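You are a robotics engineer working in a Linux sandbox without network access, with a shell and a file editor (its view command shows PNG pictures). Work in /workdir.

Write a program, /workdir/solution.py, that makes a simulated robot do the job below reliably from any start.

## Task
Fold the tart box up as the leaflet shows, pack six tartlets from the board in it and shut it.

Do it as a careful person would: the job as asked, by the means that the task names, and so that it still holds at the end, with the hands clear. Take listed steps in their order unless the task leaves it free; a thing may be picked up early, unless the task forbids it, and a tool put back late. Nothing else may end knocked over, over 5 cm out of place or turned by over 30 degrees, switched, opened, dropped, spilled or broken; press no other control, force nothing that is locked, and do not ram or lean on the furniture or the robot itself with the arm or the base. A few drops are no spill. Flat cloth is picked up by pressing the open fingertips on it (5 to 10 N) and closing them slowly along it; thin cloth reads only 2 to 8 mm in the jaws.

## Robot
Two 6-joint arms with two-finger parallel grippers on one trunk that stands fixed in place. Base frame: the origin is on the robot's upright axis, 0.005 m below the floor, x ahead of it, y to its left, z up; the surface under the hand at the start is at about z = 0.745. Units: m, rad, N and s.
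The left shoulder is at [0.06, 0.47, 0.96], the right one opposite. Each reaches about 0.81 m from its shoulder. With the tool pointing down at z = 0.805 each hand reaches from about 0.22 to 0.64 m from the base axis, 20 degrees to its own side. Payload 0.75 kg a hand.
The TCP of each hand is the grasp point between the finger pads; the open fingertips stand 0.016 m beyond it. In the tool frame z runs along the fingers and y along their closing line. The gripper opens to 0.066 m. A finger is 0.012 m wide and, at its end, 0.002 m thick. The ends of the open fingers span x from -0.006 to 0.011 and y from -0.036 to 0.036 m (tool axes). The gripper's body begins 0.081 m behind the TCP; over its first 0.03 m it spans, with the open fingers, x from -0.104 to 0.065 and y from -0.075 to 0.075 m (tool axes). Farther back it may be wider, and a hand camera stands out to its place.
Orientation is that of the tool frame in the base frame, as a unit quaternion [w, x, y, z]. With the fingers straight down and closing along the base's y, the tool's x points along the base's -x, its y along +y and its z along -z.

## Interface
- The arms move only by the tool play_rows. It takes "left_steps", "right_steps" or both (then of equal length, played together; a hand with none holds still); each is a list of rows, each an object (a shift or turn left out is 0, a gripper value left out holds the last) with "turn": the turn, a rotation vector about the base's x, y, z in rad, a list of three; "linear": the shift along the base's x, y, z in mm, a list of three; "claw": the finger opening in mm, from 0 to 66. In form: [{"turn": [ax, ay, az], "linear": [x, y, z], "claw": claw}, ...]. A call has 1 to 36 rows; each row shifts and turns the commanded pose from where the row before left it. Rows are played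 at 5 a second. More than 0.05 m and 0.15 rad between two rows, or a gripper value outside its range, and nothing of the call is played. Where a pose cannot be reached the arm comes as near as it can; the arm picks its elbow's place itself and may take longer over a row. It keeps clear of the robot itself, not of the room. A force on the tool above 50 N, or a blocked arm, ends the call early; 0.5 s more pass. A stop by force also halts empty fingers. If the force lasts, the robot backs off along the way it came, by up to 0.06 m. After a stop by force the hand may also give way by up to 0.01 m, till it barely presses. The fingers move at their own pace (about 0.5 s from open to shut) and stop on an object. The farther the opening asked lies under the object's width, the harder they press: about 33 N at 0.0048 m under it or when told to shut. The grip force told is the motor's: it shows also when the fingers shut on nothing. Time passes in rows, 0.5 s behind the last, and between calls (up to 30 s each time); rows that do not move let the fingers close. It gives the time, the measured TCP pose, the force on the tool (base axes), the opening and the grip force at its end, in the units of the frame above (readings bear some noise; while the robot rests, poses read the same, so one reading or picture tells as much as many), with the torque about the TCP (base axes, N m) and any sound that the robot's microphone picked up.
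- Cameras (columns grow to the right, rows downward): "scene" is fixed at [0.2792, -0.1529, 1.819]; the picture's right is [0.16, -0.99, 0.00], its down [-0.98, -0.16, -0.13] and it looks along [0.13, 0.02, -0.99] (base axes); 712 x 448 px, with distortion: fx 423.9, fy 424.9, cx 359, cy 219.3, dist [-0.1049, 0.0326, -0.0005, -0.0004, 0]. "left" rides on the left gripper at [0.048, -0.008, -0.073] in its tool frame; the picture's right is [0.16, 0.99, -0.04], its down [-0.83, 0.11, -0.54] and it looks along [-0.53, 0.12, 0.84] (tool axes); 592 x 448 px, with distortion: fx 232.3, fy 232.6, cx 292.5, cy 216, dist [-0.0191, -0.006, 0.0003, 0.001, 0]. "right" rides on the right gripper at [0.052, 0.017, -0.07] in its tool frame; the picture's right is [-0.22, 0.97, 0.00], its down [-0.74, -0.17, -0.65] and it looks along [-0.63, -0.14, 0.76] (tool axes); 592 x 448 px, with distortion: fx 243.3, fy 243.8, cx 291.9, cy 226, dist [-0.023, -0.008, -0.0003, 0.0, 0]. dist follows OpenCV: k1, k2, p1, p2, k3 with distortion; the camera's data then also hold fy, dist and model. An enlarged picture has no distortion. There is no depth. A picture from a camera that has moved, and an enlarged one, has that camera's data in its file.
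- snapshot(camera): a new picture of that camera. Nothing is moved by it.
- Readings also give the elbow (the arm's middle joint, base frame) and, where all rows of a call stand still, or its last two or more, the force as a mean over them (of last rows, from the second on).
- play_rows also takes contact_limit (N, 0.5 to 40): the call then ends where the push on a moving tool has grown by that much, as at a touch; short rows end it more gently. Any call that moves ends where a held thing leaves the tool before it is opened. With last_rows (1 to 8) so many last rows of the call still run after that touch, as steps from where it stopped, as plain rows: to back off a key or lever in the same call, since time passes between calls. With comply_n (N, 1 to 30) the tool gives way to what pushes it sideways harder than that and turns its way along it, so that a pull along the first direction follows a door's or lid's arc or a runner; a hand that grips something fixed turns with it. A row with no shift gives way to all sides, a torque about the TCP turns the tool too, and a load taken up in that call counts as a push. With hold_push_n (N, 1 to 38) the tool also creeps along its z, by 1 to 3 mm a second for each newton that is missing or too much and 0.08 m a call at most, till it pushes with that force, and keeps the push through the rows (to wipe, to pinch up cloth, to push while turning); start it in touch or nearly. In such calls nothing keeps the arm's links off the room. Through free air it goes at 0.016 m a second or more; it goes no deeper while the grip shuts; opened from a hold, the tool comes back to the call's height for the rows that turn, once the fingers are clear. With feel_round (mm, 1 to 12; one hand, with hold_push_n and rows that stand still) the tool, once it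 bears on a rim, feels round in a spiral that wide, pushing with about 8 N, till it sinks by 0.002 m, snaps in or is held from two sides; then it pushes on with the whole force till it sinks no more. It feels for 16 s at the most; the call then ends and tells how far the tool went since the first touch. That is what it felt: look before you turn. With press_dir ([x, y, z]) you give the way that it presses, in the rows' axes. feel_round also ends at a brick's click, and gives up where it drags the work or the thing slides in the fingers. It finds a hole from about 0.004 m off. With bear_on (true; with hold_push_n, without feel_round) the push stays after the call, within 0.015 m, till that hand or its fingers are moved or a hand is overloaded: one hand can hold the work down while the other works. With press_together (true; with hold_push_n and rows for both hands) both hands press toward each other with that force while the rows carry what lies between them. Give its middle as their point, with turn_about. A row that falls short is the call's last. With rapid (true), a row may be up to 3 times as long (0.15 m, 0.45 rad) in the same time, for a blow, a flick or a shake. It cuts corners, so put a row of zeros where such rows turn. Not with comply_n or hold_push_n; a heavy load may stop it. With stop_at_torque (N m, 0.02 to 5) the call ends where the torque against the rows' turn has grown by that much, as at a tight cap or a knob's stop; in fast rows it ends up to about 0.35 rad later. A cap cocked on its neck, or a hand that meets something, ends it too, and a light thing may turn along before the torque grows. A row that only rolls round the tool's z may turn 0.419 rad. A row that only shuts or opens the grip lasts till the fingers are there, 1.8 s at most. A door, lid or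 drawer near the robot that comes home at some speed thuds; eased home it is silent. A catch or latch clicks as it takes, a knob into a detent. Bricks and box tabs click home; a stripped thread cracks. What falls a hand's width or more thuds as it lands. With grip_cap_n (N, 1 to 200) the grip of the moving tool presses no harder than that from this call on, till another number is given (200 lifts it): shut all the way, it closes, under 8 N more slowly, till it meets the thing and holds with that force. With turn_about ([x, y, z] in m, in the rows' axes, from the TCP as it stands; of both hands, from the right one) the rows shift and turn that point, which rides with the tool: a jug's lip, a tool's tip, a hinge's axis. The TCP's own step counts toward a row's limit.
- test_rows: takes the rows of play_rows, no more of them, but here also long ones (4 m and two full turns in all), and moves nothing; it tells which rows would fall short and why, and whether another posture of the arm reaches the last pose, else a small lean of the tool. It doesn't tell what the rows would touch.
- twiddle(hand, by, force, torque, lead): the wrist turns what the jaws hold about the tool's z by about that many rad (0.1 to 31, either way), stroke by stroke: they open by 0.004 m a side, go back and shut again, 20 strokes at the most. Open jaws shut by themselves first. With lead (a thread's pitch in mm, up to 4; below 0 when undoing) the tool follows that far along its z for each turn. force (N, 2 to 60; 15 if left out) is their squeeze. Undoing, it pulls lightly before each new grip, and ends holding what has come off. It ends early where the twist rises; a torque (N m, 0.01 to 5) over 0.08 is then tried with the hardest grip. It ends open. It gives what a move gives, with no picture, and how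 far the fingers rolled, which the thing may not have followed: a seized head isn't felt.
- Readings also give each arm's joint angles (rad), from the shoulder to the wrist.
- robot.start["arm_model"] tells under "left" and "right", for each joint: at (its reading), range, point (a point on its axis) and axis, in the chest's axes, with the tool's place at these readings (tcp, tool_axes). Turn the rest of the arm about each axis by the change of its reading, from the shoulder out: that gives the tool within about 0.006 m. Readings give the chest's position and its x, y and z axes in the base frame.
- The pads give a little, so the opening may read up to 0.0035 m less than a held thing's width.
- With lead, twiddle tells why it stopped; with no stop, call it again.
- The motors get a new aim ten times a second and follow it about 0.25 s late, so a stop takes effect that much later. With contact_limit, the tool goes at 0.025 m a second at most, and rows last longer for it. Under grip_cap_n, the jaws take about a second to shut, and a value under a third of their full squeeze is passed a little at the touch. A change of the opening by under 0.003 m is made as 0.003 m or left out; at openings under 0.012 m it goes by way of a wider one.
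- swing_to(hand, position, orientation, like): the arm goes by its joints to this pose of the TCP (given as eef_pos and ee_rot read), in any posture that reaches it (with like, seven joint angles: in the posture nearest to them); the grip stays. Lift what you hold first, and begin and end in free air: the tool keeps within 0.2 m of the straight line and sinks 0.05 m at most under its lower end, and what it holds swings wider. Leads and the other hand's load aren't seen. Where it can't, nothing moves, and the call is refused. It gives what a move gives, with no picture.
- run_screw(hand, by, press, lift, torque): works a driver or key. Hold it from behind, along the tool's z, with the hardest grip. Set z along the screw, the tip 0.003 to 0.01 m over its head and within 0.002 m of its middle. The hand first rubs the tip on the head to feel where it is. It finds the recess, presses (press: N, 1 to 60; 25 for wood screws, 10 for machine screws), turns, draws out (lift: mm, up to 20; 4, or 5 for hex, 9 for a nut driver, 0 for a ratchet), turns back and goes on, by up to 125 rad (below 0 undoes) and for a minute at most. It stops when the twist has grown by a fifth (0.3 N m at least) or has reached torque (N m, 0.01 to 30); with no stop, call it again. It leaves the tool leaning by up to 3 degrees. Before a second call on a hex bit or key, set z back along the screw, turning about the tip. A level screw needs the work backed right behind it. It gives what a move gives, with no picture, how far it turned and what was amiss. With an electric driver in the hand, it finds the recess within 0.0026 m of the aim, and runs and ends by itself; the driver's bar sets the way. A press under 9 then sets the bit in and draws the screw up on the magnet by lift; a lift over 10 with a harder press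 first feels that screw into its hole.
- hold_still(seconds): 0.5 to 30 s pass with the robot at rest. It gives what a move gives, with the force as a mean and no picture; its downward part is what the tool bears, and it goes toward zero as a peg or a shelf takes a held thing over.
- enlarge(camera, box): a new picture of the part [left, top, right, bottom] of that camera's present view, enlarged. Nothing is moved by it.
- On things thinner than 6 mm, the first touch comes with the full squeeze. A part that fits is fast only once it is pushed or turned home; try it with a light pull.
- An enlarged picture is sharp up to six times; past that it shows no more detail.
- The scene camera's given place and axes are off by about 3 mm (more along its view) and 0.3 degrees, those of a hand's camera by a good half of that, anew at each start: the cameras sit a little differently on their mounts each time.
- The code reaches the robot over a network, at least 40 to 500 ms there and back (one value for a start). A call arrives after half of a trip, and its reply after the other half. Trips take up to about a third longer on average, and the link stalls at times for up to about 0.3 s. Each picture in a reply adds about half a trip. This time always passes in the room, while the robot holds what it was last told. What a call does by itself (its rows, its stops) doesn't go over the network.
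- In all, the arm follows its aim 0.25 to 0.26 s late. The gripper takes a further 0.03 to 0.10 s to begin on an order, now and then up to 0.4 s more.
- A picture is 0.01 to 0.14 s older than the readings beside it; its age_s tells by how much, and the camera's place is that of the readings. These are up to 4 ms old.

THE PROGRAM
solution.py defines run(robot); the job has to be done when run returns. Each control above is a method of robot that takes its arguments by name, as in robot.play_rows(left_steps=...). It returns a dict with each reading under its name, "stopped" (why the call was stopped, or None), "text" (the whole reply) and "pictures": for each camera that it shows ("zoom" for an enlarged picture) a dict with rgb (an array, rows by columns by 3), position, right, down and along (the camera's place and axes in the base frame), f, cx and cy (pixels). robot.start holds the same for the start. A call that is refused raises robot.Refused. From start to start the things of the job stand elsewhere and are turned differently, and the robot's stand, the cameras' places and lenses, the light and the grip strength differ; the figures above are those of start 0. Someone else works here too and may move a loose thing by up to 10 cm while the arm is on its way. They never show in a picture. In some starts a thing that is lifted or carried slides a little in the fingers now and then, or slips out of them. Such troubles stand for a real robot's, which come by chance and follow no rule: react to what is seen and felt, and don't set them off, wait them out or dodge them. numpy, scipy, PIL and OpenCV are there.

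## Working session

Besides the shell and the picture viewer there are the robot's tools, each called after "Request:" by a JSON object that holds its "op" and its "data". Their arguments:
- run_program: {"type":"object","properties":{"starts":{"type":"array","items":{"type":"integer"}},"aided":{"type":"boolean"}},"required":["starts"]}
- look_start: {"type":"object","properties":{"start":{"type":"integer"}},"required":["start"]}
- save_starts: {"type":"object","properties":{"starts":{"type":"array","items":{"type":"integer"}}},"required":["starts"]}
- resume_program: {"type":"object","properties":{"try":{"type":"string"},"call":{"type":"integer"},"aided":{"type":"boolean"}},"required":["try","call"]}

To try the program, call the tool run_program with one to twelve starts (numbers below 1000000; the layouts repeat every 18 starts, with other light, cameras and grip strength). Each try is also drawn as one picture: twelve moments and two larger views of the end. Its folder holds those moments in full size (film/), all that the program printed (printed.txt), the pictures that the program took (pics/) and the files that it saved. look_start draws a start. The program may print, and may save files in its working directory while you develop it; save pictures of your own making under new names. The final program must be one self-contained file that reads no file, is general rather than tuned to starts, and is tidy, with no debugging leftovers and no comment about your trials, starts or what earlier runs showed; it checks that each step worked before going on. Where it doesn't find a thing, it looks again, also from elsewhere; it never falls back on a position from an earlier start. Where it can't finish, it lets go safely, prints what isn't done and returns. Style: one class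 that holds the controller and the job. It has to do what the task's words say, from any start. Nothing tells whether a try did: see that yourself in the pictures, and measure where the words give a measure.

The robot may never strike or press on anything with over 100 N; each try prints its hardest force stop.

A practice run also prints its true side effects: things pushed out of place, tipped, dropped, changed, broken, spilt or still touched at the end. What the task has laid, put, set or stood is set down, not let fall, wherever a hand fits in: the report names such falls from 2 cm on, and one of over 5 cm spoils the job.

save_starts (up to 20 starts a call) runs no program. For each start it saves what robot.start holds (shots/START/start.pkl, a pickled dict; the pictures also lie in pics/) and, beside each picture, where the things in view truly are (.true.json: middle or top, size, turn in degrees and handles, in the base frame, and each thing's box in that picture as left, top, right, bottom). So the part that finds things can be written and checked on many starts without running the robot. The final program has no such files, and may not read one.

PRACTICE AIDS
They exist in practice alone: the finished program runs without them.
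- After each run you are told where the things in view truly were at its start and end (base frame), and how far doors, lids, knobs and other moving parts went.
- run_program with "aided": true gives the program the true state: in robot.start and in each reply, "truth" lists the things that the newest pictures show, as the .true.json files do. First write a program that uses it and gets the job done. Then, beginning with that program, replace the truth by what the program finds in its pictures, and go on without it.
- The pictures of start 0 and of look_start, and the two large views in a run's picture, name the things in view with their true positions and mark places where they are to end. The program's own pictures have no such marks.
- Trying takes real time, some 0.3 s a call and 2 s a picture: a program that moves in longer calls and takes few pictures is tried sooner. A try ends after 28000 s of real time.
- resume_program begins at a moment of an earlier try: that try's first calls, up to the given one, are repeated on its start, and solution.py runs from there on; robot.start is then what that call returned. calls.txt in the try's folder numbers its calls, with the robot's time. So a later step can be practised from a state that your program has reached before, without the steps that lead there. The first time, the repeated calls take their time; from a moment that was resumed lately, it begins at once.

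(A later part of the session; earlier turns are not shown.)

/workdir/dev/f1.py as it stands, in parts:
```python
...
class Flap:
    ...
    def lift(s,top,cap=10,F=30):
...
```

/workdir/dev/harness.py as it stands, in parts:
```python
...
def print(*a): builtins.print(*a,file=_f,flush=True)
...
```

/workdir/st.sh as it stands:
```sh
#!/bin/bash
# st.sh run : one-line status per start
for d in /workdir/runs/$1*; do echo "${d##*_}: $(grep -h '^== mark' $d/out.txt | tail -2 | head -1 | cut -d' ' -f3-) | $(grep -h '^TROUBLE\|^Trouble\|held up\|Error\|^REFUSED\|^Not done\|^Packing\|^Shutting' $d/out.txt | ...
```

Request:
{"op": "run_program", "data": {"starts": [212,213,214,215,216,217,218,219,220,221,207,208], "aided": true}}

```text
start 212: the program ran to its end; ended at 1558 s after 599 calls; force stops 4, the hardest at 54 N; side effects: none; picture: runs/136_start212/film.png
truly, at the start (base frame, m): tart box middle [0.361, 0.138, 0.742], turned -7.0 degrees; tartlet middle [0.385, -0.16, 0.763], turned 100.0 degrees; tart box inside top [0.361, 0.14, 0.744], turned -7.0 degrees; tartlet middle [0.303, -0.123, 0.763], turned -60.0 degrees; tartlet middle [0.342, -0.322, 0.763], turned -108.0 degrees; tartlet middle [0.36, -0.236, 0.763], turned 51.0 degrees; tartlet middle [0.271, -0.272, 0.763], turned 116.0 degrees; tartlet middle [0.297, -0.195, 0.763], turned 99.0 degrees; tart box front wall middle [0.347, 0.029, 0.742], turned to -0.0 degrees (shut 90.0, open 0.0); tart box wall top middle [0.344, 0.002, 0.742], turned to -0.0 degrees (shut 90.0, open 0.0); tart box inner wall middle [0.34, -0.024, 0.742], turned to 0.0 degrees (shut 90.0, open 0.0); tart box left front ear middle [0.228, 0.042, 0.742], turned to -0.0 degrees (shut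 90.0, open 0.0); tart box right front ear middle [0.466, 0.011, 0.742], turned to -0.0 degrees (shut 90.0, open 0.0); board middle [0.323, -0.219, 0.747], turned 170.0 degrees; tart box left side middle [0.242, 0.153, 0.742], turned to 0.0 degrees (shut 90.0, open 0.0); tart box right side middle [0.48, 0.123, 0.742], turned to 0.0 degrees (shut 90.0, open 0.0)
truly, at the end (base frame, m): tart box middle [0.371, 0.004, 0.742], turned -1.0 degrees; tartlet middle [0.372, 0.036, 0.754], turned 115.0 degrees; tartlet middle [0.37, -0.026, 0.754], turned 63.0 degrees; tartlet middle [0.424, 0.038, 0.754], turned 44.0 degrees; board middle [0.323, -0.219, 0.747], turned 170.0 degrees
truly, parts that move: tart box front wall turns from 90 (shut) to 0 (open) degrees: -0 at the start, -5.2 to 90.6 on the way, 89.4 at the end; tart box wall top turns from 90 (shut) to 0 (open) degrees: -0 at the start, -0.7 to 97.5 on the way, 84.3 at the end; tart box inner wall turns from 90 (shut) to 0 (open) degrees: 0 at the start, -0.1 to 108.7 on the way, 94.8 at the end; tart box left front ear turns from 90 (shut) to 0 (open) degrees: -0 at the start, -1.1 to 151.8 on the way, 89.6 at the end; tart box right front ear turns from 90 (shut) to 0 (open) degrees: -0 at the start, -1.1 to 151.1 on the way, 89.6 at the end; tart box left side turns from 90 (shut) to 0 (open) degrees: 0 at the start, 0 to 130.4 on the way, 89.2 at the end; tart box right side turns from 90 (shut) to 0 (open) degrees: 0 at the start, 0 to 113.6 on the way, 89 at the end; tart box lid flap turns from 90 (shut) to 0 (open) degrees: 0 at the start, 0 to 138 on the way, 88.7 at the end

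start 213: the program ran to its end; ended at 1300 s after 552 calls; force stops 0; side effects: tartlet broken; picture: runs/136_start213/film.png
truly, at the start (base frame, m): tart box middle [0.407, 0.137, 0.733], turned -8.0 degrees; tartlet middle [0.531, -0.232, 0.755], turned -52.0 degrees; tart box inside top [0.408, 0.139, 0.735], turned -8.0 degrees; tartlet middle [0.598, -0.152, 0.755], turned 95.0 degrees; tartlet middle [0.498, -0.154, 0.755], turned -68.0 degrees; tartlet middle [0.621, -0.256, 0.755], turned 143.0 degrees; tartlet middle [0.533, -0.092, 0.755], turned 136.0 degrees; tartlet middle [0.664, -0.208, 0.755], turned -11.0 degrees; tart box left front ear middle [0.273, 0.042, 0.733], turned to -0.0 degrees (shut 90.0, open 0.0); tart box left side middle [0.288, 0.154, 0.733], turned to 0.0 degrees (shut 90.0, open 0.0); tart box front wall middle [0.392, 0.028, 0.733], turned to -0.0 degrees (shut 90.0, open 0.0); tart box wall top middle [0.389, 0.001, 0.733], turned to -0.0 degrees (shut 90.0, open 0.0); tart box inner wall middle [0.385, -0.025, 0.733], turned to 0.0 degrees (shut 90.0, open 0.0); board middle [0.584, -0.193, 0.738], turned -130.0 degrees; tart box left back ear middle [0.303, 0.262, 0.733], turned to 0.0 degrees (shut 90.0, open 0.0); tart box back wall middle [0.422, 0.247, 0.733], turned to -0.0 degrees (shut 90.0, open 0.0)
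truly, at the end (base frame, m): tart box middle [0.373, -0.033, 0.733], turned 4.0 degrees; tart box left back ear middle [0.297, 0.046, 0.757], turned to 89.9 degrees (shut 90.0, open 0.0); tart box left lid wing middle [0.282, -0.035, 0.766], turned to 93.2 degrees (shut 90.0, open 0.0); tart box left side middle [0.276, -0.039, 0.757], turned to 89.6 degrees (shut 90.0, open 0.0); tart box back wall middle [0.367, 0.055, 0.757], turned to 87.1 degrees (shut 90.0, open 0.0); tart box lid middle [0.372, -0.025, 0.784], turned to 90.0 degrees (shut 90.0, open 0.0)
truly, parts that move: tart box left front ear turns from 90 (shut) to 0 (open) degrees: -0 at the start, -1.1 to 153.2 on the way, 89.6 at the end; tart box left side turns from 90 (shut) to 0 (open) degrees: 0 at the start, 0 to 114.7 on the way, 89.6 at the end; tart box front wall turns from 90 (shut) to 0 (open) degrees: -0 at the start, -5.6 to 91.3 on the way, 89.4 at the end; tart box wall top turns from 90 (shut) to 0 (open) degrees: -0 at the start, -0.7 to 97.2 on the way, 93.3 at the end; tart box inner wall turns from 90 (shut) to 0 (open) degrees: 0 at the start, -0.1 to 109.7 on the way, 85.8 at the end; tart box left back ear turns from 90 (shut) to 0 (open) degrees: 0 at the start, -1.1 to 90.2 on the way, 89.9 at the end; tart box back wall turns from 90 (shut) to 0 (open) degrees: -0 at the start, -2 to 90.5 on the way, 87.1 at the end; tart box left lid wing turns from 90 (shut) to 0 (open) degrees: 0 at the start, 0 to 172 on the way, 93.2 at the end

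start 214: the program ran to its end; ended at 936 s after 403 calls; force stops 0; side effects: none; picture: runs/136_start214/film.png
truly, at the start (base frame, m): tart box middle [0.372, 0.431, 0.75], turned -5.0 degrees; tartlet middle [0.435, -0.114, 0.771], turned -11.0 degrees; tart box inside top [0.372, 0.433, 0.752], turned -5.0 degrees; tartlet middle [0.513, -0.052, 0.771], turned 74.0 degrees; tartlet middle [0.328, -0.144, 0.771], turned -139.0 degrees; tartlet middle [0.299, -0.076, 0.771], turned 89.0 degrees; tartlet middle [0.463, 0.014, 0.771], turned -50.0 degrees; tartlet middle [0.399, -0.009, 0.771], turned -6.0 degrees; board middle [0.41, -0.069, 0.755], turned -65.0 degrees; tart box inner wall middle [0.358, 0.268, 0.75], turned to 0.0 degrees (shut 90.0, open 0.0); tart box wall top middle [0.36, 0.294, 0.75], turned to -0.0 degrees (shut 90.0, open 0.0); tart box front wall middle [0.363, 0.321, 0.75], turned to -0.0 degrees (shut 90.0, open 0.0); tart box right front ear middle [0.482, 0.309, 0.75], turned to -0.0 degrees (shut 90.0, open 0.0); tart box left front ear middle [0.243, 0.329, 0.75], turned to -0.0 degrees (shut 90.0, open 0.0); tart box right side middle [0.491, 0.421, 0.75], turned to 0.0 degrees (shut 90.0, open 0.0); tart box left side middle [0.252, 0.441, 0.75], turned to 0.0 degrees (shut 90.0, open 0.0)
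truly, at the end (base frame, m): tart box middle [0.403, 0.25, 0.75], turned 7.0 degrees; tartlet middle [0.435, -0.114, 0.771], turned -11.0 degrees; tart box inside top [0.403, 0.252, 0.752], turned 7.0 degrees; tartlet middle [0.513, -0.052, 0.771], turned 74.0 degrees; tartlet middle [0.328, -0.144, 0.771], turned -139.0 degrees; tartlet middle [0.299, -0.076, 0.771], turned 89.0 degrees; tartlet middle [0.463, 0.014, 0.771], turned -50.0 degrees; tartlet middle [0.399, -0.009, 0.771], turned -6.0 degrees; tart box lid flap middle [0.365, 0.563, 0.75], turned to -0.0 degrees (shut 90.0, open 0.0); tart box left lid wing middle [0.267, 0.453, 0.75], turned to 0.1 degrees (shut 90.0, open 0.0); tart box lid middle [0.377, 0.464, 0.75], turned to 0.1 degrees (shut 90.0, open 0.0); tart box right lid wing middle [0.486, 0.48, 0.75], turned to 0.0 degrees (shut 90.0, open 0.0); tart box left back ear middle [0.271, 0.344, 0.751], turned to 0.4 degrees (shut 90.0, open 0.0); tart box back wall middle [0.39, 0.359, 0.75], turned to -0.1 degrees (shut 90.0, open 0.0); tart box right back ear middle [0.493, 0.371, 0.773], turned to -1.1 degrees (shut 90.0, open 0.0)
truly, parts that move: tart box inner wall turns from 90 (shut) to 0 (open) degrees: 0 at the start, 0 to 0.3 on the way, 0.3 at the end; tart box wall top turns from 90 (shut) to 0 (open) degrees: -0 at the start, -0.1 to 0.3 on the way, 0.2 at the end; tart box front wall turns from 90 (shut) to 0 (open) degrees: -0 at the start, -0 to 0.8 on the way, 0.3 at the end; tart box right front ear turns from 90 (shut) to 0 (open) degrees: -0 at the start, -1 to 151.5 on the way, 81 at the end; tart box left front ear turns from 90 (shut) to 0 (open) degrees: -0 at the start, -0 to 0.4 on the way, 0.4 at the end; tart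 box right side turns from 90 (shut) to 0 (open) degrees: 0 at the start, 0 to 115.2 on the way, 74.1 at the end; tart box left side turns from 90 (shut) to 0 (open) degrees: 0 at the start, 0 to 1.2 on the way, 1.2 at the end; tart box left lid wing turns from 90 (shut) to 0 (open) degrees: 0 at the start, 0 to 0.1 on the way, 0.1 at the end

start 215: the program ran to its end; ended at 1378 s after 579 calls; force stops 2, the hardest at 54 N; side effects: none; picture: runs/136_start215/film.png
truly, at the start (base frame, m): tart box middle [0.432, 0.256, 0.732], turned 14.0 degrees; tartlet middle [0.551, 0.006, 0.753], turned -65.0 degrees; tart box inside top [0.432, 0.258, 0.734], turned 14.0 degrees; tartlet middle [0.366, -0.059, 0.753], turned -174.0 degrees; tartlet middle [0.399, -0.138, 0.753], turned -171.0 degrees; tartlet middle [0.558, -0.094, 0.753], turned 148.0 degrees; tartlet middle [0.477, -0.106, 0.753], turned -106.0 degrees; tartlet middle [0.448, -0.043, 0.753], turned 5.0 degrees; board middle [0.474, -0.059, 0.737], turned -71.0 degrees; tart box left front ear middle [0.343, 0.118, 0.732], turned to -0.0 degrees (shut 90.0, open 0.0); tart box left side middle [0.316, 0.227, 0.732], turned to 0.0 degrees (shut 90.0, open 0.0); tart box front wall middle [0.459, 0.15, 0.732], turned to -0.0 degrees (shut 90.0, open 0.0); tart box wall top middle [0.466, 0.123, 0.732], turned to -0.0 degrees (shut 90.0, open 0.0); tart box inner wall middle [0.472, 0.098, 0.732], turned to 0.0 degrees (shut 90.0, open 0.0); tart box left back ear middle [0.289, 0.333, 0.732], turned to 0.0 degrees (shut 90.0, open 0.0); tart box back wall middle [0.405, 0.363, 0.732], turned to -0.0 degrees (shut 90.0, open 0.0)
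truly, at the end (base frame, m): tart box middle [0.363, 0.102, 0.732], turned 11.0 degrees; tartlet middle [0.358, 0.138, 0.744], turned -114.0 degrees; tart box inside top [0.363, 0.104, 0.734], turned 11.0 degrees; tartlet middle [0.369, 0.073, 0.744], turned 46.0 degrees; tartlet middle [0.303, 0.121, 0.744], turned 180.0 degrees
truly, parts that move: tart box left front ear turns from 90 (shut) to 0 (open) degrees: -0 at the start, -1.8 to 153 on the way, 89.6 at the end; tart box left side turns from 90 (shut) to 0 (open) degrees: 0 at the start, 0 to 116.6 on the way, 89.5 at the end; tart box front wall turns from 90 (shut) to 0 (open) degrees: -0 at the start, -4.4 to 90.9 on the way, 89.4 at the end; tart box wall top turns from 90 (shut) to 0 (open) degrees: -0 at the start, -0.6 to 97.5 on the way, 92.6 at the end; tart box inner wall turns from 90 (shut) to 0 (open) degrees: 0 at the start, -0.1 to 109.3 on the way, 86.5 at the end; tart box left back ear turns from 90 (shut) to 0 (open) degrees: 0 at the start, -2 to 90.4 on the way, 90.1 at the end; tart box back wall turns from 90 (shut) to 0 (open) degrees: -0 at the start, -2.1 to 90.5 on the way, 90.1 at the end; tart box lid flap turns from 90 (shut) to 0 (open) degrees: 0 at the start, 0 to 125.6 on the way, 87.2 at the end

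start 216: the program ran to its end; ended at 1437 s after 566 calls; force stops 0; side effects: none; picture: runs/136_start216/film.png
truly, at the start (base frame, m): tart box middle [0.489, 0.026, 0.746], turned 1.0 degrees; tartlet middle [0.425, -0.313, 0.768], turned 105.0 degrees; tart box inside top [0.489, 0.028, 0.748], turned 1.0 degrees; tartlet middle [0.349, -0.245, 0.768], turned 62.0 degrees; tartlet middle [0.51, -0.229, 0.768], turned 155.0 degrees; tartlet middle [0.356, -0.321, 0.768], turned 125.0 degrees; tartlet middle [0.518, -0.314, 0.768], turned 135.0 degrees; tartlet middle [0.426, -0.248, 0.768], turned 60.0 degrees; board middle [0.438, -0.294, 0.751], turned 87.0 degrees; tart box left side middle [0.369, 0.024, 0.746], turned to 0.0 degrees (shut 90.0, open 0.0); tart box left back ear middle [0.366, 0.133, 0.746], turned to 0.0 degrees (shut 90.0, open 0.0); tart box left front ear middle [0.372, -0.089, 0.746], turned to -0.0 degrees (shut 90.0, open 0.0); tart box back wall middle [0.486, 0.137, 0.746], turned to -0.0 degrees (shut 90.0, open 0.0); tart box front wall middle [0.491, -0.084, 0.746], turned to -0.0 degrees (shut 90.0, open 0.0); tart box left lid wing middle [0.374, 0.242, 0.746], turned to 0.0 degrees (shut 90.0, open 0.0); tart box wall top middle [0.492, -0.111, 0.746], turned to -0.0 degrees (shut 90.0, open 0.0)
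truly, at the end (base frame, m): tart box middle [0.386, -0.059, 0.746], turned 0.0 degrees; tart box inside top [0.386, -0.058, 0.748], turned 0.0 degrees; board middle [0.438, -0.294, 0.751], turned 87.0 degrees
truly, parts that move: tart box left side turns from 90 (shut) to 0 (open) degrees: 0 at the start, 0 to 121 on the way, 89.4 at the end; tart box left back ear turns from 90 (shut) to 0 (open) degrees: 0 at the start, -1.2 to 91.5 on the way, 91 at the end; tart box left front ear turns from 90 (shut) to 0 (open) degrees: -0 at the start, -1.1 to 152.3 on the way, 89.6 at the end; tart box back wall turns from 90 (shut) to 0 (open) degrees: -0 at the start, -1.9 to 90.5 on the way, 90.5 at the end; tart box front wall turns from 90 (shut) to 0 (open) degrees: -0 at the start, -3.7 to 90.8 on the way, 89.4 at the end; tart box left lid wing turns from 90 (shut) to 0 (open) degrees: 0 at the start, 0 to 172 on the way, 93.9 at the end; tart box wall top turns from 90 (shut) to 0 (open) degrees: -0 at the start, -0.1 to 97.5 on the way, 82 at the end; tart box lid flap turns from 90 (shut) to 0 (open) degrees: 0 at the start, 0 to 127.3 on the way, 86.2 at the end

start 217: the program ran to its end; ended at 1166 s after 491 calls; force stops 2, the hardest at 51 N; side effects: none; picture: runs/136_start217/film.png
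truly, at the start (base frame, m): tart box middle [0.391, 0.235, 0.742], turned 10.0 degrees; tartlet middle [0.488, -0.198, 0.763], turned -54.0 degrees; tart box inside top [0.391, 0.237, 0.743], turned 10.0 degrees; tartlet middle [0.394, -0.262, 0.763], turned 91.0 degrees; tartlet middle [0.463, -0.292, 0.763], turned -55.0 degrees; tartlet middle [0.383, -0.202, 0.763], turned 24.0 degrees; tartlet middle [0.312, -0.253, 0.763], turned -78.0 degrees; tartlet middle [0.317, -0.185, 0.763], turned 72.0 degrees; board middle [0.388, -0.228, 0.746], turned 83.0 degrees; tart box inner wall middle [0.419, 0.074, 0.742], turned to 0.0 degrees (shut 90.0, open 0.0); tart box wall top middle [0.415, 0.1, 0.742], turned to -0.0 degrees (shut 90.0, open 0.0); tart box left front ear middle [0.292, 0.104, 0.742], turned to -0.0 degrees (shut 90.0, open 0.0); tart box front wall middle [0.41, 0.127, 0.742], turned to -0.0 degrees (shut 90.0, open 0.0); tart box left side middle [0.273, 0.215, 0.742], turned to 0.0 degrees (shut 90.0, open 0.0); tart box right front ear middle [0.529, 0.145, 0.742], turned to -0.0 degrees (shut 90.0, open 0.0); box leaflet middle [0.676, 0.135, 0.873], turned -89.0 degrees
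truly, at the end (base frame, m): tart box middle [0.391, -0.041, 0.742], turned 0.0 degrees; tartlet middle [0.391, -0.008, 0.754], turned -55.0 degrees; tart box inside top [0.391, -0.039, 0.743], turned 0.0 degrees; tartlet middle [0.443, -0.075, 0.754], turned -161.0 degrees; tartlet middle [0.391, -0.075, 0.754], turned 70.0 degrees; tartlet middle [0.448, -0.007, 0.754], turned 151.0 degrees; tartlet middle [0.337, -0.006, 0.754], turned 27.0 degrees; tartlet middle [0.337, -0.072, 0.754], turned -78.0 degrees; board middle [0.388, -0.228, 0.746], turned 83.0 degrees
truly, parts that move: tart box inner wall turns from 90 (shut) to 0 (open) degrees: 0 at the start, -0.5 to 108.8 on the way, 97 at the end; tart box wall top turns from 90 (shut) to 0 (open) degrees: -0 at the start, -1.3 to 97.5 on the way, 82 at the end; tart box left front ear turns from 90 (shut) to 0 (open) degrees: -0 at the start, -1.1 to 152.5 on the way, 89.6 at the end; tart box front wall turns from 90 (shut) to 0 (open) degrees: -0 at the start, -6.9 to 91.3 on the way, 89.4 at the end; tart box left side turns from 90 (shut) to 0 (open) degrees: 0 at the start, 0 to 112.2 on the way, 89.2 at the end; tart box right front ear turns from 90 (shut) to 0 (open) degrees: -0 at the start, -1.1 to 152.2 on the way, 89.6 at the end; tart box lid flap turns from 90 (shut) to 0 (open) degrees: 0 at the start, 0 to 140.5 on the way, 66.8 at the end; tart box left lid wing turns from 90 (shut) to 0 (open) degrees: 0 at the start, 0 to 168.4 on the way, 91.9 at the end

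start 218: the program ran to its end; ended at 1280 s after 501 calls; force stops 0; side effects: none; picture: runs/136_start218/film.png
truly, at the start (base frame, m): tart box middle [0.428, 0.078, 0.745], turned -5.0 degrees; tartlet middle [0.351, -0.295, 0.766], turned 111.0 degrees; tart box inside top [0.428, 0.08, 0.747], turned -5.0 degrees; tartlet middle [0.441, -0.307, 0.766], turned 89.0 degrees; tartlet middle [0.535, -0.261, 0.766], turned 10.0 degrees; tartlet middle [0.457, -0.24, 0.766], turned 149.0 degrees; tartlet middle [0.39, -0.235, 0.766], turned -42.0 degrees; tartlet middle [0.519, -0.362, 0.766], turned 107.0 degrees; tart box left front ear middle [0.298, -0.022, 0.745], turned to -0.0 degrees (shut 90.0, open 0.0); board middle [0.453, -0.285, 0.75], turned -110.0 degrees; tart box left side middle [0.308, 0.09, 0.745], turned to 0.0 degrees (shut 90.0, open 0.0); tart box front wall middle [0.417, -0.031, 0.745], turned to -0.0 degrees (shut 90.0, open 0.0); tart box wall top middle [0.415, -0.058, 0.745], turned to -0.0 degrees (shut 90.0, open 0.0); tart box inner wall middle [0.412, -0.084, 0.745], turned to 0.0 degrees (shut 90.0, open 0.0); tart box left back ear middle [0.318, 0.199, 0.745], turned to 0.0 degrees (shut 90.0, open 0.0); tart box right front ear middle [0.537, -0.045, 0.745], turned to -0.0 degrees (shut 90.0, open 0.0)
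truly, at the end (base frame, m): tart box middle [0.377, -0.058, 0.745], turned -1.0 degrees; board middle [0.453, -0.285, 0.75], turned -110.0 degrees
truly, parts that move: tart box left front ear turns from 90 (shut) to 0 (open) degrees: -0 at the start, -1.1 to 152 on the way, 89.6 at the end; tart box left side turns from 90 (shut) to 0 (open) degrees: 0 at the start, 0 to 121.6 on the way, 89.3 at the end; tart box front wall turns from 90 (shut) to 0 (open) degrees: -0 at the start, -8 to 91.2 on the way, 89.4 at the end; tart box wall top turns from 90 (shut) to 0 (open) degrees: -0 at the start, -1.6 to 97.6 on the way, 91.2 at the end; tart box inner wall turns from 90 (shut) to 0 (open) degrees: 0 at the start, -0.8 to 109.1 on the way, 88 at the end; tart box left back ear turns from 90 (shut) to 0 (open) degrees: 0 at the start, -1.2 to 95.1 on the way, 92.1 at the end; tart box right front ear turns from 90 (shut) to 0 (open) degrees: -0 at the start, -1.1 to 151.8 on the way, 89.6 at the end; tart box lid flap turns from 90 (shut) to 0 (open) degrees: 0 at the start, -0.1 to 120 on the way, 88.1 at the end

start 219: the program ran to its end; ended at 1465 s after 528 calls; force stops 3, the hardest at 58 N; side effects: none; picture: runs/136_start219/film.png
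truly, at the start (base frame, m): tart box middle [0.477, 0.079, 0.749], turned -29.0 degrees; tartlet middle [0.32, -0.295, 0.77], turned -119.0 degrees; tart box inside top [0.477, 0.08, 0.751], turned -29.0 degrees; tartlet middle [0.516, -0.2, 0.77], turned 80.0 degrees; tartlet middle [0.324, -0.182, 0.77], turned -155.0 degrees; tartlet middle [0.397, -0.282, 0.77], turned 29.0 degrees; tartlet middle [0.413, -0.222, 0.77], turned -170.0 degrees; tartlet middle [0.501, -0.28, 0.77], turned 15.0 degrees; tart box left front ear middle [0.317, 0.04, 0.749], turned to -0.0 degrees (shut 90.0, open 0.0); tart box front wall middle [0.422, -0.017, 0.749], turned to -0.0 degrees (shut 90.0, open 0.0); tart box wall top middle [0.409, -0.041, 0.749], turned to -0.0 degrees (shut 90.0, open 0.0); tart box inner wall middle [0.396, -0.064, 0.749], turned to 0.0 degrees (shut 90.0, open 0.0); tart box left side middle [0.372, 0.138, 0.749], turned to 0.0 degrees (shut 90.0, open 0.0); tart box right front ear middle [0.526, -0.078, 0.749], turned to -0.0 degrees (shut 90.0, open 0.0); board middle [0.411, -0.25, 0.754], turned 87.0 degrees; tart box left back ear middle [0.426, 0.233, 0.749], turned to 0.0 degrees (shut 90.0, open 0.0)
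truly, at the end (base frame, m): tart box middle [0.379, -0.045, 0.749], turned 0.0 degrees; tart box inside top [0.379, -0.043, 0.751], turned 0.0 degrees; board middle [0.411, -0.25, 0.754], turned 87.0 degrees
truly, parts that move: tart box left front ear turns from 90 (shut) to 0 (open) degrees: -0 at the start, -1.1 to 152 on the way, 89.6 at the end; tart box front wall turns from 90 (shut) to 0 (open) degrees: -0 at the start, -3.3 to 90.7 on the way, 89.4 at the end; tart box wall top turns from 90 (shut) to 0 (open) degrees: -0 at the start, -0.2 to 97.5 on the way, 81.4 at the end; tart box inner wall turns from 90 (shut) to 0 (open) degrees: 0 at the start, 0 to 109 on the way, 97.7 at the end; tart box left side turns from 90 (shut) to 0 (open) degrees: 0 at the start, 0 to 117.8 on the way, 88.7 at the end; tart box right front ear turns from 90 (shut) to 0 (open) degrees: -0 at the start, -1 to 151.8 on the way, 89.6 at the end; tart box left back ear turns from 90 (shut) to 0 (open) degrees: 0 at the start, -1.1 to 90 on the way, 89.8 at the end; tart box left lid wing turns from 90 (shut) to 0 (open) degrees: 0 at the start, 0 to 172 on the way, 94.5 at the end

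start 220: the program ran to its end; ended at 2984 s after 1433 calls; force stops 1, the hardest at 50 N; side effects: none; picture: runs/136_start220/film.png
truly, at the start (base frame, m): tart box middle [0.302, 0.248, 0.744], turned 10.0 degrees; tartlet middle [0.395, -0.201, 0.765], turned 38.0 degrees; tart box inside top [0.302, 0.25, 0.745], turned 10.0 degrees; tartlet middle [0.413, -0.115, 0.765], turned 165.0 degrees; tartlet middle [0.329, -0.15, 0.765], turned 87.0 degrees; tartlet middle [0.358, 0.02, 0.765], turned -49.0 degrees; tartlet middle [0.442, -0.004, 0.765], turned 171.0 degrees; tartlet middle [0.354, -0.091, 0.765], turned 77.0 degrees; tart box front wall middle [0.322, 0.14, 0.744], turned to -0.0 degrees (shut 90.0, open 0.0); tart box wall top middle [0.327, 0.113, 0.744], turned to -0.0 degrees (shut 90.0, open 0.0); board middle [0.384, -0.094, 0.748], turned -12.0 degrees; tart box inner wall middle [0.331, 0.087, 0.744], turned to 0.0 degrees (shut 90.0, open 0.0); tart box left front ear middle [0.204, 0.116, 0.744], turned to -0.0 degrees (shut 90.0, open 0.0); tart box right front ear middle [0.44, 0.159, 0.744], turned to -0.0 degrees (shut 90.0, open 0.0); tart box left side middle [0.184, 0.226, 0.744], turned to 0.0 degrees (shut 90.0, open 0.0); tart box right side middle [0.42, 0.27, 0.744], turned to 0.0 degrees (shut 90.0, open 0.0)
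truly, at the end (base frame, m): tart box middle [0.526, 0.274, 0.744], turned 6.0 degrees; tartlet middle [0.395, -0.201, 0.765], turned 38.0 degrees; tart box inside top [0.526, 0.275, 0.745], turned 6.0 degrees; tartlet middle [0.413, -0.115, 0.765], turned 165.0 degrees; tartlet middle [0.329, -0.15, 0.765], turned 87.0 degrees; tartlet middle [0.358, 0.02, 0.765], turned -49.0 degrees; tartlet middle [0.442, -0.004, 0.765], turned 171.0 degrees; tartlet middle [0.354, -0.091, 0.765], turned 77.0 degrees; tart box left lid wing middle [0.395, 0.48, 0.744], turned to 0.2 degrees (shut 90.0, open 0.0); tart box lid flap middle [0.495, 0.588, 0.744], turned to 0.0 degrees (shut 90.0, open 0.0); tart box lid middle [0.505, 0.488, 0.744], turned to 0.0 degrees (shut 90.0, open 0.0); tart box left back ear middle [0.396, 0.371, 0.744], turned to 0.3 degrees (shut 90.0, open 0.0)
truly, parts that move: tart box front wall turns from 90 (shut) to 0 (open) degrees: -0 at the start, -0 to 0.2 on the way, 0.1 at the end; tart box wall top turns from 90 (shut) to 0 (open) degrees: -0 at the start, -0 to -0 on the way, 0 at the end; tart box inner wall turns from 90 (shut) to 0 (open) degrees: 0 at the start, 0 to 0 on the way, 0 at the end; tart box left front ear turns from 90 (shut) to 0 (open) degrees: -0 at the start, -0 to 0.2 on the way, 0.1 at the end; tart box right front ear turns from 90 (shut) to 0 (open) degrees: -0 at the start, -1.1 to 1.4 on the way, 1.2 at the end; tart box left side turns from 90 (shut) to 0 (open) degrees: 0 at the start, 0 to 12.9 on the way, 0.1 at the end; tart box right side turns from 90 (shut) to 0 (open) degrees: 0 at the start, 0 to 111.9 on the way, 72.9 at the end; tart box lid flap turns from 90 (shut) to 0 (open) degrees: 0 at the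 start, 0 to 0 on the way, 0 at the end

start 221: the program ran to its end; ended at 1263 s after 520 calls; force stops 0; side effects: none; picture: runs/136_start221/film.png
truly, at the start (base frame, m): tart box middle [0.286, 0.109, 0.734], turned -36.0 degrees; tartlet middle [0.385, -0.242, 0.755], turned 152.0 degrees; tart box inside top [0.287, 0.111, 0.736], turned -36.0 degrees; tartlet middle [0.428, -0.147, 0.755], turned -44.0 degrees; tartlet middle [0.32, -0.139, 0.755], turned -173.0 degrees; tartlet middle [0.399, -0.319, 0.755], turned 9.0 degrees; tartlet middle [0.307, -0.242, 0.755], turned 176.0 degrees; tartlet middle [0.319, -0.306, 0.755], turned 71.0 degrees; tart box right side middle [0.383, 0.039, 0.734], turned to 0.0 degrees (shut 90.0, open 0.0); tart box right front ear middle [0.316, -0.052, 0.734], turned to -0.0 degrees (shut 90.0, open 0.0); tart box front wall middle [0.221, 0.02, 0.734], turned to -0.0 degrees (shut 90.0, open 0.0); tart box wall top middle [0.205, -0.001, 0.734], turned to -0.0 degrees (shut 90.0, open 0.0); tart box right back ear middle [0.447, 0.127, 0.734], turned to 0.0 degrees (shut 90.0, open 0.0); tart box inner wall middle [0.189, -0.023, 0.734], turned to 0.0 degrees (shut 90.0, open 0.0); board middle [0.358, -0.232, 0.739], turned -8.0 degrees; tart box back wall middle [0.351, 0.198, 0.734], turned to -0.0 degrees (shut 90.0, open 0.0)
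truly, at the end (base frame, m): tart box middle [0.362, -0.004, 0.734], turned -1.0 degrees; tart box inside top [0.362, -0.002, 0.736], turned -1.0 degrees; board middle [0.358, -0.232, 0.739], turned -8.0 degrees
truly, parts that move: tart box right side turns from 90 (shut) to 0 (open) degrees: 0 at the start, 0 to 130.3 on the way, 89.7 at the end; tart box right front ear turns from 90 (shut) to 0 (open) degrees: -0 at the start, -3.7 to 153 on the way, 89.6 at the end; tart box front wall turns from 90 (shut) to 0 (open) degrees: -0 at the start, -7.9 to 90.8 on the way, 89.4 at the end; tart box wall top turns from 90 (shut) to 0 (open) degrees: -0 at the start, -1.7 to 96.8 on the way, 94.2 at the end; tart box right back ear turns from 90 (shut) to 0 (open) degrees: 0 at the start, -4 to 90 on the way, 90 at the end; tart box inner wall turns from 90 (shut) to 0 (open) degrees: 0 at the start, -0.8 to 109.2 on the way, 84.9 at the end; tart box back wall turns from 90 (shut) to 0 (open) degrees: -0 at the start, -2 to 90.5 on the way, 90.5 at the end; tart box left lid wing turns from 90 (shut) to 0 (open) degrees: 0 at the start, 0 to 172 on the way, 94.9 at the end

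start 207: the program ran to its end; ended at 3065 s after 1651 calls; force stops 0; side effects: none; picture: runs/136_start207/film.png
truly, at the start (base frame, m): tart box middle [0.326, 0.29, 0.748], turned 47.0 degrees; tartlet middle [0.468, -0.172, 0.77], turned -65.0 degrees; tart box inside top [0.325, 0.291, 0.75], turned 47.0 degrees; tartlet middle [0.392, -0.136, 0.77], turned -102.0 degrees; tartlet middle [0.35, 0.015, 0.77], turned 51.0 degrees; tartlet middle [0.444, 0.023, 0.77], turned 145.0 degrees; tartlet middle [0.36, -0.053, 0.77], turned -118.0 degrees; tartlet middle [0.455, -0.051, 0.77], turned -67.0 degrees; board middle [0.42, -0.068, 0.753], turned -177.0 degrees; tart box front wall middle [0.407, 0.214, 0.748], turned to -0.0 degrees (shut 90.0, open 0.0); tart box wall top middle [0.427, 0.196, 0.748], turned to -0.0 degrees (shut 90.0, open 0.0); tart box right front ear middle [0.49, 0.301, 0.748], turned to -0.0 degrees (shut 90.0, open 0.0); tart box right side middle [0.408, 0.378, 0.748], turned to 0.0 degrees (shut 90.0, open 0.0); tart box inner wall middle [0.446, 0.178, 0.748], turned to 0.0 degrees (shut 90.0, open 0.0); box leaflet middle [0.65, 0.335, 0.88], turned -64.0 degrees; tart box left front ear middle [0.327, 0.125, 0.748], turned to -0.0 degrees (shut 90.0, open 0.0)
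truly, at the end (base frame, m): tart box middle [0.412, 0.17, 0.748], turned 7.0 degrees; tartlet middle [0.468, -0.172, 0.77], turned -65.0 degrees; tart box inside top [0.412, 0.172, 0.75], turned 7.0 degrees; tartlet middle [0.392, -0.136, 0.77], turned -102.0 degrees; tartlet middle [0.35, 0.015, 0.77], turned 51.0 degrees; tartlet middle [0.444, 0.023, 0.77], turned 145.0 degrees; tartlet middle [0.36, -0.053, 0.77], turned -118.0 degrees; tartlet middle [0.455, -0.051, 0.77], turned -67.0 degrees
truly, parts that move: tart box front wall turns from 90 (shut) to 0 (open) degrees: -0 at the start, -0.7 to 91.2 on the way, 89.4 at the end; tart box wall top turns from 90 (shut) to 0 (open) degrees: -0 at the start, -0 to 97.3 on the way, 93.2 at the end; tart box right front ear turns from 90 (shut) to 0 (open) degrees: -0 at the start, -5.6 to 153.5 on the way, 89.6 at the end; tart box right side turns from 90 (shut) to 0 (open) degrees: 0 at the start, 0 to 117.1 on the way, 90.1 at the end; tart box inner wall turns from 90 (shut) to 0 (open) degrees: 0 at the start, 0 to 110 on the way, 85.9 at the end; tart box left front ear turns from 90 (shut) to 0 (open) degrees: -0 at the start, -6 to 152.7 on the way, 89.6 at the end; tart box right lid wing turns from 90 (shut) to 0 (open) degrees: 0 at the start, 0 to 172 on the way, 94.1 at the end; tart box right back ear turns from 90 (shut) to 0 (open) degrees: 0 at the start, -5.7 to 90.3 on the way, 90.2 at the end

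start 208: the program ran to its end; ended at 1457 s after 548 calls; force stops 0; side effects: none; picture: runs/136_start208/film.png
truly, at the start (base frame, m): tart box middle [0.417, 0.221, 0.74], turned 24.0 degrees; tartlet middle [0.42, -0.108, 0.761], turned -101.0 degrees; tart box inside top [0.416, 0.222, 0.741], turned 24.0 degrees; tartlet middle [0.366, -0.199, 0.761], turned 80.0 degrees; tartlet middle [0.468, -0.272, 0.761], turned 156.0 degrees; tartlet middle [0.458, -0.169, 0.761], turned -38.0 degrees; tartlet middle [0.405, -0.282, 0.761], turned 84.0 degrees; tartlet middle [0.331, -0.119, 0.761], turned 34.0 degrees; board middle [0.409, -0.19, 0.744], turned -155.0 degrees; tart box left front ear middle [0.353, 0.069, 0.74], turned to -0.0 degrees (shut 90.0, open 0.0); tart box left side middle [0.307, 0.172, 0.74], turned to 0.0 degrees (shut 90.0, open 0.0); tart box front wall middle [0.462, 0.12, 0.74], turned to -0.0 degrees (shut 90.0, open 0.0); tart box wall top middle [0.473, 0.095, 0.74], turned to -0.0 degrees (shut 90.0, open 0.0); tart box inner wall middle [0.483, 0.071, 0.74], turned to 0.0 degrees (shut 90.0, open 0.0); tart box left back ear middle [0.263, 0.273, 0.74], turned to 0.0 degrees (shut 90.0, open 0.0); tart box back wall middle [0.372, 0.322, 0.74], turned to -0.0 degrees (shut 90.0, open 0.0)
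truly, at the end (base frame, m): tart box middle [0.359, 0.037, 0.74], turned 7.0 degrees; tartlet middle [0.356, 0.067, 0.752], turned 80.0 degrees; tartlet middle [0.364, 0.005, 0.752], turned 80.0 degrees; tartlet middle [0.409, 0.076, 0.752], turned -42.0 degrees
truly, parts that move: tart box left front ear turns from 90 (shut) to 0 (open) degrees: -0 at the start, -1.1 to 150.4 on the way, 89.6 at the end; tart box left side turns from 90 (shut) to 0 (open) degrees: 0 at the start, 0 to 111 on the way, 88.9 at the end; tart box front wall turns from 90 (shut) to 0 (open) degrees: -0 at the start, -6.9 to 90.6 on the way, 89.4 at the end; tart box wall top turns from 90 (shut) to 0 (open) degrees: -0 at the start, -1.8 to 97.3 on the way, 81.8 at the end; tart box inner wall turns from 90 (shut) to 0 (open) degrees: 0 at the start, -1 to 109.1 on the way, 97.3 at the end; tart box left back ear turns from 90 (shut) to 0 (open) degrees: 0 at the start, -1.1 to 91.6 on the way, 90.1 at the end; tart box back wall turns from 90 (shut) to 0 (open) degrees: -0 at the start, -2.2 to 90.5 on the way, 90.5 at the end; tart box lid flap turns from 90 (shut) to 0 (open) degrees: 0 at the start, 0 to 121.6 on the way, 88.6 at the end
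```

```bash
cd /workdir; ./st.sh 136 90 | cut -c1-420; cat > dev/lift.py <<'E'
# digest of lift_edge tries: python3 dev/lift.py 136 [v]
import sys,glob,re
for d in sorted(glob.glob('/workdir/runs/%s*'%sys.argv[1])):
    tries=[]; st={}; prev=''
    for l in open(d+'/out.txt'):
        st.update(re.findall(r' (\w+)=(-?\d+)',l))
        m=re.match(r'(\d+) lift_edge: L\((\S+) (\S+) (\S+)\).* F\((\S+) (\S+) (\S+)\) g(\S+)/(\d+)',l)
        if m:
            x,y=float(m[2]),float(m[3]); n='lf' if y>265 and abs(x)<60 else ('l' if x<0 else 'r')+('lw' if y>120 else 's')
            if prev!='lift': tries.append([n,[]])
            tries[-1][1].append((int(m[1]),int(st.get(n,0)),int(m[7]),int(m[9]))); prev='lift'
        elif '!!' not in l: prev=''
    o='';ln=''
    for n,t in tries:
        o+=(' | '+n if n!=ln else '')+' %d'%max(a[1] for a in t[:-1] or t); ln=n
    print(d.split('start')[1]+o[:260])
E
python3 dev/lift.py 136
```

```text
start207: be 1140 t=2312 |  3 Trouble folding the left lid wing: the left lid wing won't come up; 1 Trouble folding the back and the lid's flaps: the left lid wing won't stay folded; 3 Trouble folding the left lid wing: the left lid wing won't come up; 1 Trouble folding the back and the lid's flaps: the left lid wing won't stay folded; 3 Trouble folding the left lid wing: the left lid wing won't come up; 1 Trouble fo
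start208: shut 548 t=1456 | 
start212: shut 599 t=1556 |  1 Trouble folding the right side: stopped in row 8 (left hand): the force on the tool passed; 1 Trouble folding the right side: stopped in row 1 (left hand): the force on the tool passed; 2 Trouble folding the right lid wing: stopped in row 1 (left hand): the force on the tool pa; 1 Trouble folding the back and the lid's flaps: the right lid wing won't stay folded;
start213: shut 552 t=1299 | 
start214: ears 188 t=520 |  1 Trouble folding the sides: the left side won't stay folded; 3 Trouble folding the front wall: the front wall's tabs won't click home; 1 Not done front;
start215: shut 579 t=1377 |  2 Trouble folding the right lid wing: stopped in row 1 (left hand): the force on the tool pa;
start216: shut 566 t=1435 | 
start217: back 335 t=887 |  2 Trouble folding the right lid wing: stopped in row 1 (left hand): the force on the tool pa; 3 Trouble packing the tartlets: the table or the board is not to be seen; 1 Not done packed;
start218: shut 501 t=1279 | 
start219: shut 528 t=1464 |  2 Trouble folding the right side: stopped in row 1 (left hand): the force on the tool passed; 1 Trouble folding the lid flap: stopped in row 1 (left hand): the force on the tool passed i;
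start220: cal 40 t=70 |  1 Trouble folding the right side: stopped in row 12 (left hand): the force on the tool passe; 3 Trouble folding the left side: the left side won't come up; 1 Trouble folding the sides: the left side won't stay folded; 3 Trouble folding the left side: the left side won't come up; 1 Trouble folding the sides: the left side won't stay folded; 3 Trouble folding the left side: the left side won't 
start221: shut 520 t=1262 | 
207 | rs 13 48 | ls 39 | rlw 48 | llw 6 6 14 6 6 6 6 14 14 14 6 5 14 5 6 5 5 5 5 2 1 1 1 1 1 1 1 1 1 1 1 1 1 1 1 1 1 1 1 1 1 1 1 1 1 1 1 1 1 1 1 1 1 1 1 1 1 1 1 1 1 1 1 1 1 1 1 1 1 1 1 1 1 1 1 1 1 1 1 1 1
208 | rs 39 54 44 | ls 35 | rlw 45 | llw 44 | lf 93 42
212 | rs 14 17 54 52 | ls 37 | rlw 2 3 45 | llw 45 | lf 48
213 | ls 38 | rs 39 | rlw 46 | llw 13 14 47 | lf 48
214 | rs 38 52
215 | rs 37 | ls 39 | rlw 3 4 46 | llw 44 | lf 48
216 | ls 38 | rs 32 47 | rlw 12 45 | llw 42 | lf 96
217 | ls 39 | rs 39 | rlw 2 4 44 | llw 45 | lf 46
218 | ls 39 | rs 38 | llw 43 | lf 1 95
219 | ls 37 | rs 3 3 40 | rlw 44 | llw 4 | lf 4 52
220 | rs 14 43 | ls 12 12 12 4 12 12 12 12 3 13 5 12 12 12 3 12 2 4 3 13 3 5 5 3 3 5 3 4 4 5 4 5 4 5 3 5 3 4 3 4 5 4 1 4 4 0 0 0 0 0 1 0 0 0 0 0 1 1 0 0 0 0 0 0 0 0 0 0 0 0 0 0 0 0 0 0 0 0 0 0 0
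221 | rs 38 | ls 5 6 39 | rlw 43 | llw 47 | lf 50
```

```bash
cd /workdir && grep -n 'lift_edge\|look\|goal' runs/136_start220/out.txt | sed 's/^[0-9]*://; s/lift_edge: //' | awk 'NR>=8 && NR<=62' | cut -c1-130
```

```text
51 L(75.9 1.7 3.3)(135.3 1.5 33.1) F(-5 3 21) g64.5/0 box=(-6 -2 1)
55 look (-4 -2 0) rs~3 296/11 box=0
58 L(75.7 2.1 3.1)(138.6 2.4 2.9) F(9 -2 33) g60.9/6 box=(-6 1 1) rs=6
59 L(69.2 2.3 3.0)(131.9 2.2 1.9) F(12 -2 40) g60.7/10 box=(-12 1 -0)
60 L(69.0 2.2 2.9)(131.7 2.1 3.8) F(13 -4 47) g60.7/10 rs=8
61 L(69.2 2.4 2.8)(130.7 2.4 11.3) F(8 -2 46) g60.1/8 rs=17
62 L(70.5 0.8 3.0)(122.9 0.4 30.1) F(-1 3 43) g57.0/9 box=(-11 1 -0) rs=43
63 L(77.0 -0.5 3.3)(136.0 -0.7 33.9) F(-7 4 22) g64.5/0 box=(-4 -1 -0) rs=16
67 look (-2 -1 -0) rs~17 238/9 box=0
79 look (-15 2 -1) rs~30 192/2 box=0
85 look (-0 -0 0) rs~29 200/11 
94 look (-2 -1 -0) rs~62 207/11 box=0
goal right side [388.  260.    2.5] [16.]
100 look (2 -2 -2)  279/15 
105 look (0 1 -1) rs~76 286/5 rfe=-1 rs=73 rbe=-1
goal left side [392.  268.    2.5] [16.]
111 look (2 -0 -0)  275/15 
114 look (-0 -0 -0) ls~4 357/59 
117 L(-78.6 -2.2 3.0)(-142.2 -2.2 3.2) F(-7 2 28) g61.6/7 box=(2 -3 0) ls=3
118 L(-73.9 -1.9 3.0)(-135.5 -2.1 2.9) F(-5 1 26) g59.6/12 box=(8 -2 0) ls=2
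119 L(-71.8 -2.0 3.0)(-133.2 -2.0 4.7) F(-9 3 30) g59.4/12 box=(11 -2 0) ls=5
120 L(-66.7 -1.7 3.2)(-127.4 -2.0 10.9) F(-10 2 37) g59.2/11 box=(15 -1 0) ls=12
121 L(-67.3 -0.7 3.2)(-110.2 -1.2 23.0) F(-7 -0 36) g45.3/0 box=(15 -0 0) ls=0
122 L(-73.8 0.4 3.5)(-133.8 -0.1 33.1) F(7 -2 16) g64.9/0 box=(9 0 0)
126 look (6 1 -0) ls~3 355/56 box=0
129 L(-77.5 -1.3 3.0)(-141.8 -1.5 3.3) F(-8 3 27) g62.3/6 box=(2 -3 1) ls=3
130 L(-73.2 -1.9 3.0)(-136.4 -2.3 2.8) F(-3 1 23) g61.2/10 box=(7 -3 1) ls=2
131 L(-70.5 -1.7 3.2)(-133.4 -2.0 5.0) F(-8 3 32) g60.9/9 box=(10 -3 1) ls=5
132 L(-67.3 -1.5 3.0)(-129.2 -1.8 11.0) F(-9 1 34) g60.5/8 box=(13 -3 1) ls=12
133 L(-67.1 -1.6 3.0)(-113.3 -1.9 24.2) F(-7 -2 34) g48.8/0 box=(14 -3 1) ls=0
134 L(-75.0 0.1 3.5)(-134.6 -0.4 33.4) F(7 -3 16) g64.7/0 box=(6 -1 1)
138 look (2 -1 -0) ls~4 356/60 box=0
142 L(-78.4 -1.8 3.0)(-141.1 -1.8 3.3) F(-8 4 30) g60.7/5 box=(3 -3 -0) ls=3
143 L(-74.4 -2.7 3.0)(-135.8 -3.1 2.9) F(-7 2 26) g59.4/13 box=(8 -3 1) ls=2
144 L(-71.7 -3.0 3.2)(-133.1 -3.4 4.8) F(-9 3 31) g59.4/13 box=(11 -4 1) ls=4
145 L(-68.1 -2.3 3.1)(-128.6 -2.2 11.0) F(-10 1 34) g59.0/11 box=(14 -4 -0) ls=12
146 L(-68.7 -1.9 3.1)(-111.1 -2.2 22.7) F(-7 -2 36) g44.7/0 box=(14 -3 -0) ls=0
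147 L(-75.4 0.4 3.4)(-135.2 -0.1 33.3) F(7 -3 16) g64.9/0 box=(7 -1 -0)
151 look (4 -1 -1) ls~4 361/55 box=0
154 L(-79.1 -2.4 3.0)(-142.3 -2.3 3.2) F(-9 3 27) g61.2/4 box=(1 -2 1) ls=3
155 L(-75.3 -2.1 3.2)(-137.8 -2.4 3.2) F(-6 1 25) g60.5/10 box=(6 -1 1) ls=2
156 L(-72.3 -2.0 3.2)(-134.8 -2.2 4.8) F(-8 3 30) g60.5/10 box=(8 -1 1) ls=4
157 L(-70.0 -1.3 3.2)(-117.8 -1.6 9.5) F(-3 -2 29) g46.2/0 box=(11 -0 1) ls=0
158 L(-70.0 -0.9 3.2)(-111.7 -1.4 22.7) F(-9 -2 35) g44.0/0 
159 L(-73.5 -0.5 3.3)(-133.5 -1.0 32.9) F(8 -2 17) g64.9/0 box=(8 1 1)
163 look (3 1 -0) ls~5 351/58 box=0
166 L(-78.1 -2.5 3.0)(-141.5 -2.4 3.2) F(-8 3 30) g61.4/6 box=(2 -3 -0) ls=3
167 L(-74.9 -2.3 3.1)(-138.3 -2.4 3.0) F(-7 1 24) g61.4/8 box=(5 -2 1)
168 L(-69.2 -1.5 3.1)(-132.1 -2.1 4.9) F(-7 1 30) g60.9/7 box=(11 -1 1) ls=5
169 L(-64.8 -1.6 3.1)(-126.8 -1.9 11.0) F(-8 0 37) g60.5/7 box=(16 -1 1) ls=12
170 L(-64.7 -1.6 3.4)(-107.6 -2.1 22.8) F(-6 -1 35) g45.1/0 ls=0
171 L(-74.8 0.3 3.5)(-134.6 -0.3 33.4) F(5 -1 17) g64.9/0 box=(6 0 1)
175 look (2 0 -0) ls~4 352/59 box=0
178 L(-77.6 -2.1 2.9)(-141.6 -2.2 3.3) F(-8 2 28) g62.0/6 box=(3 -2 0) ls=3
179 L(-74.0 -2.3 3.1)(-137.8 -2.7 3.0) F(-5 0 23) g61.8/15 box=(6 -1 1) ls=2
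```

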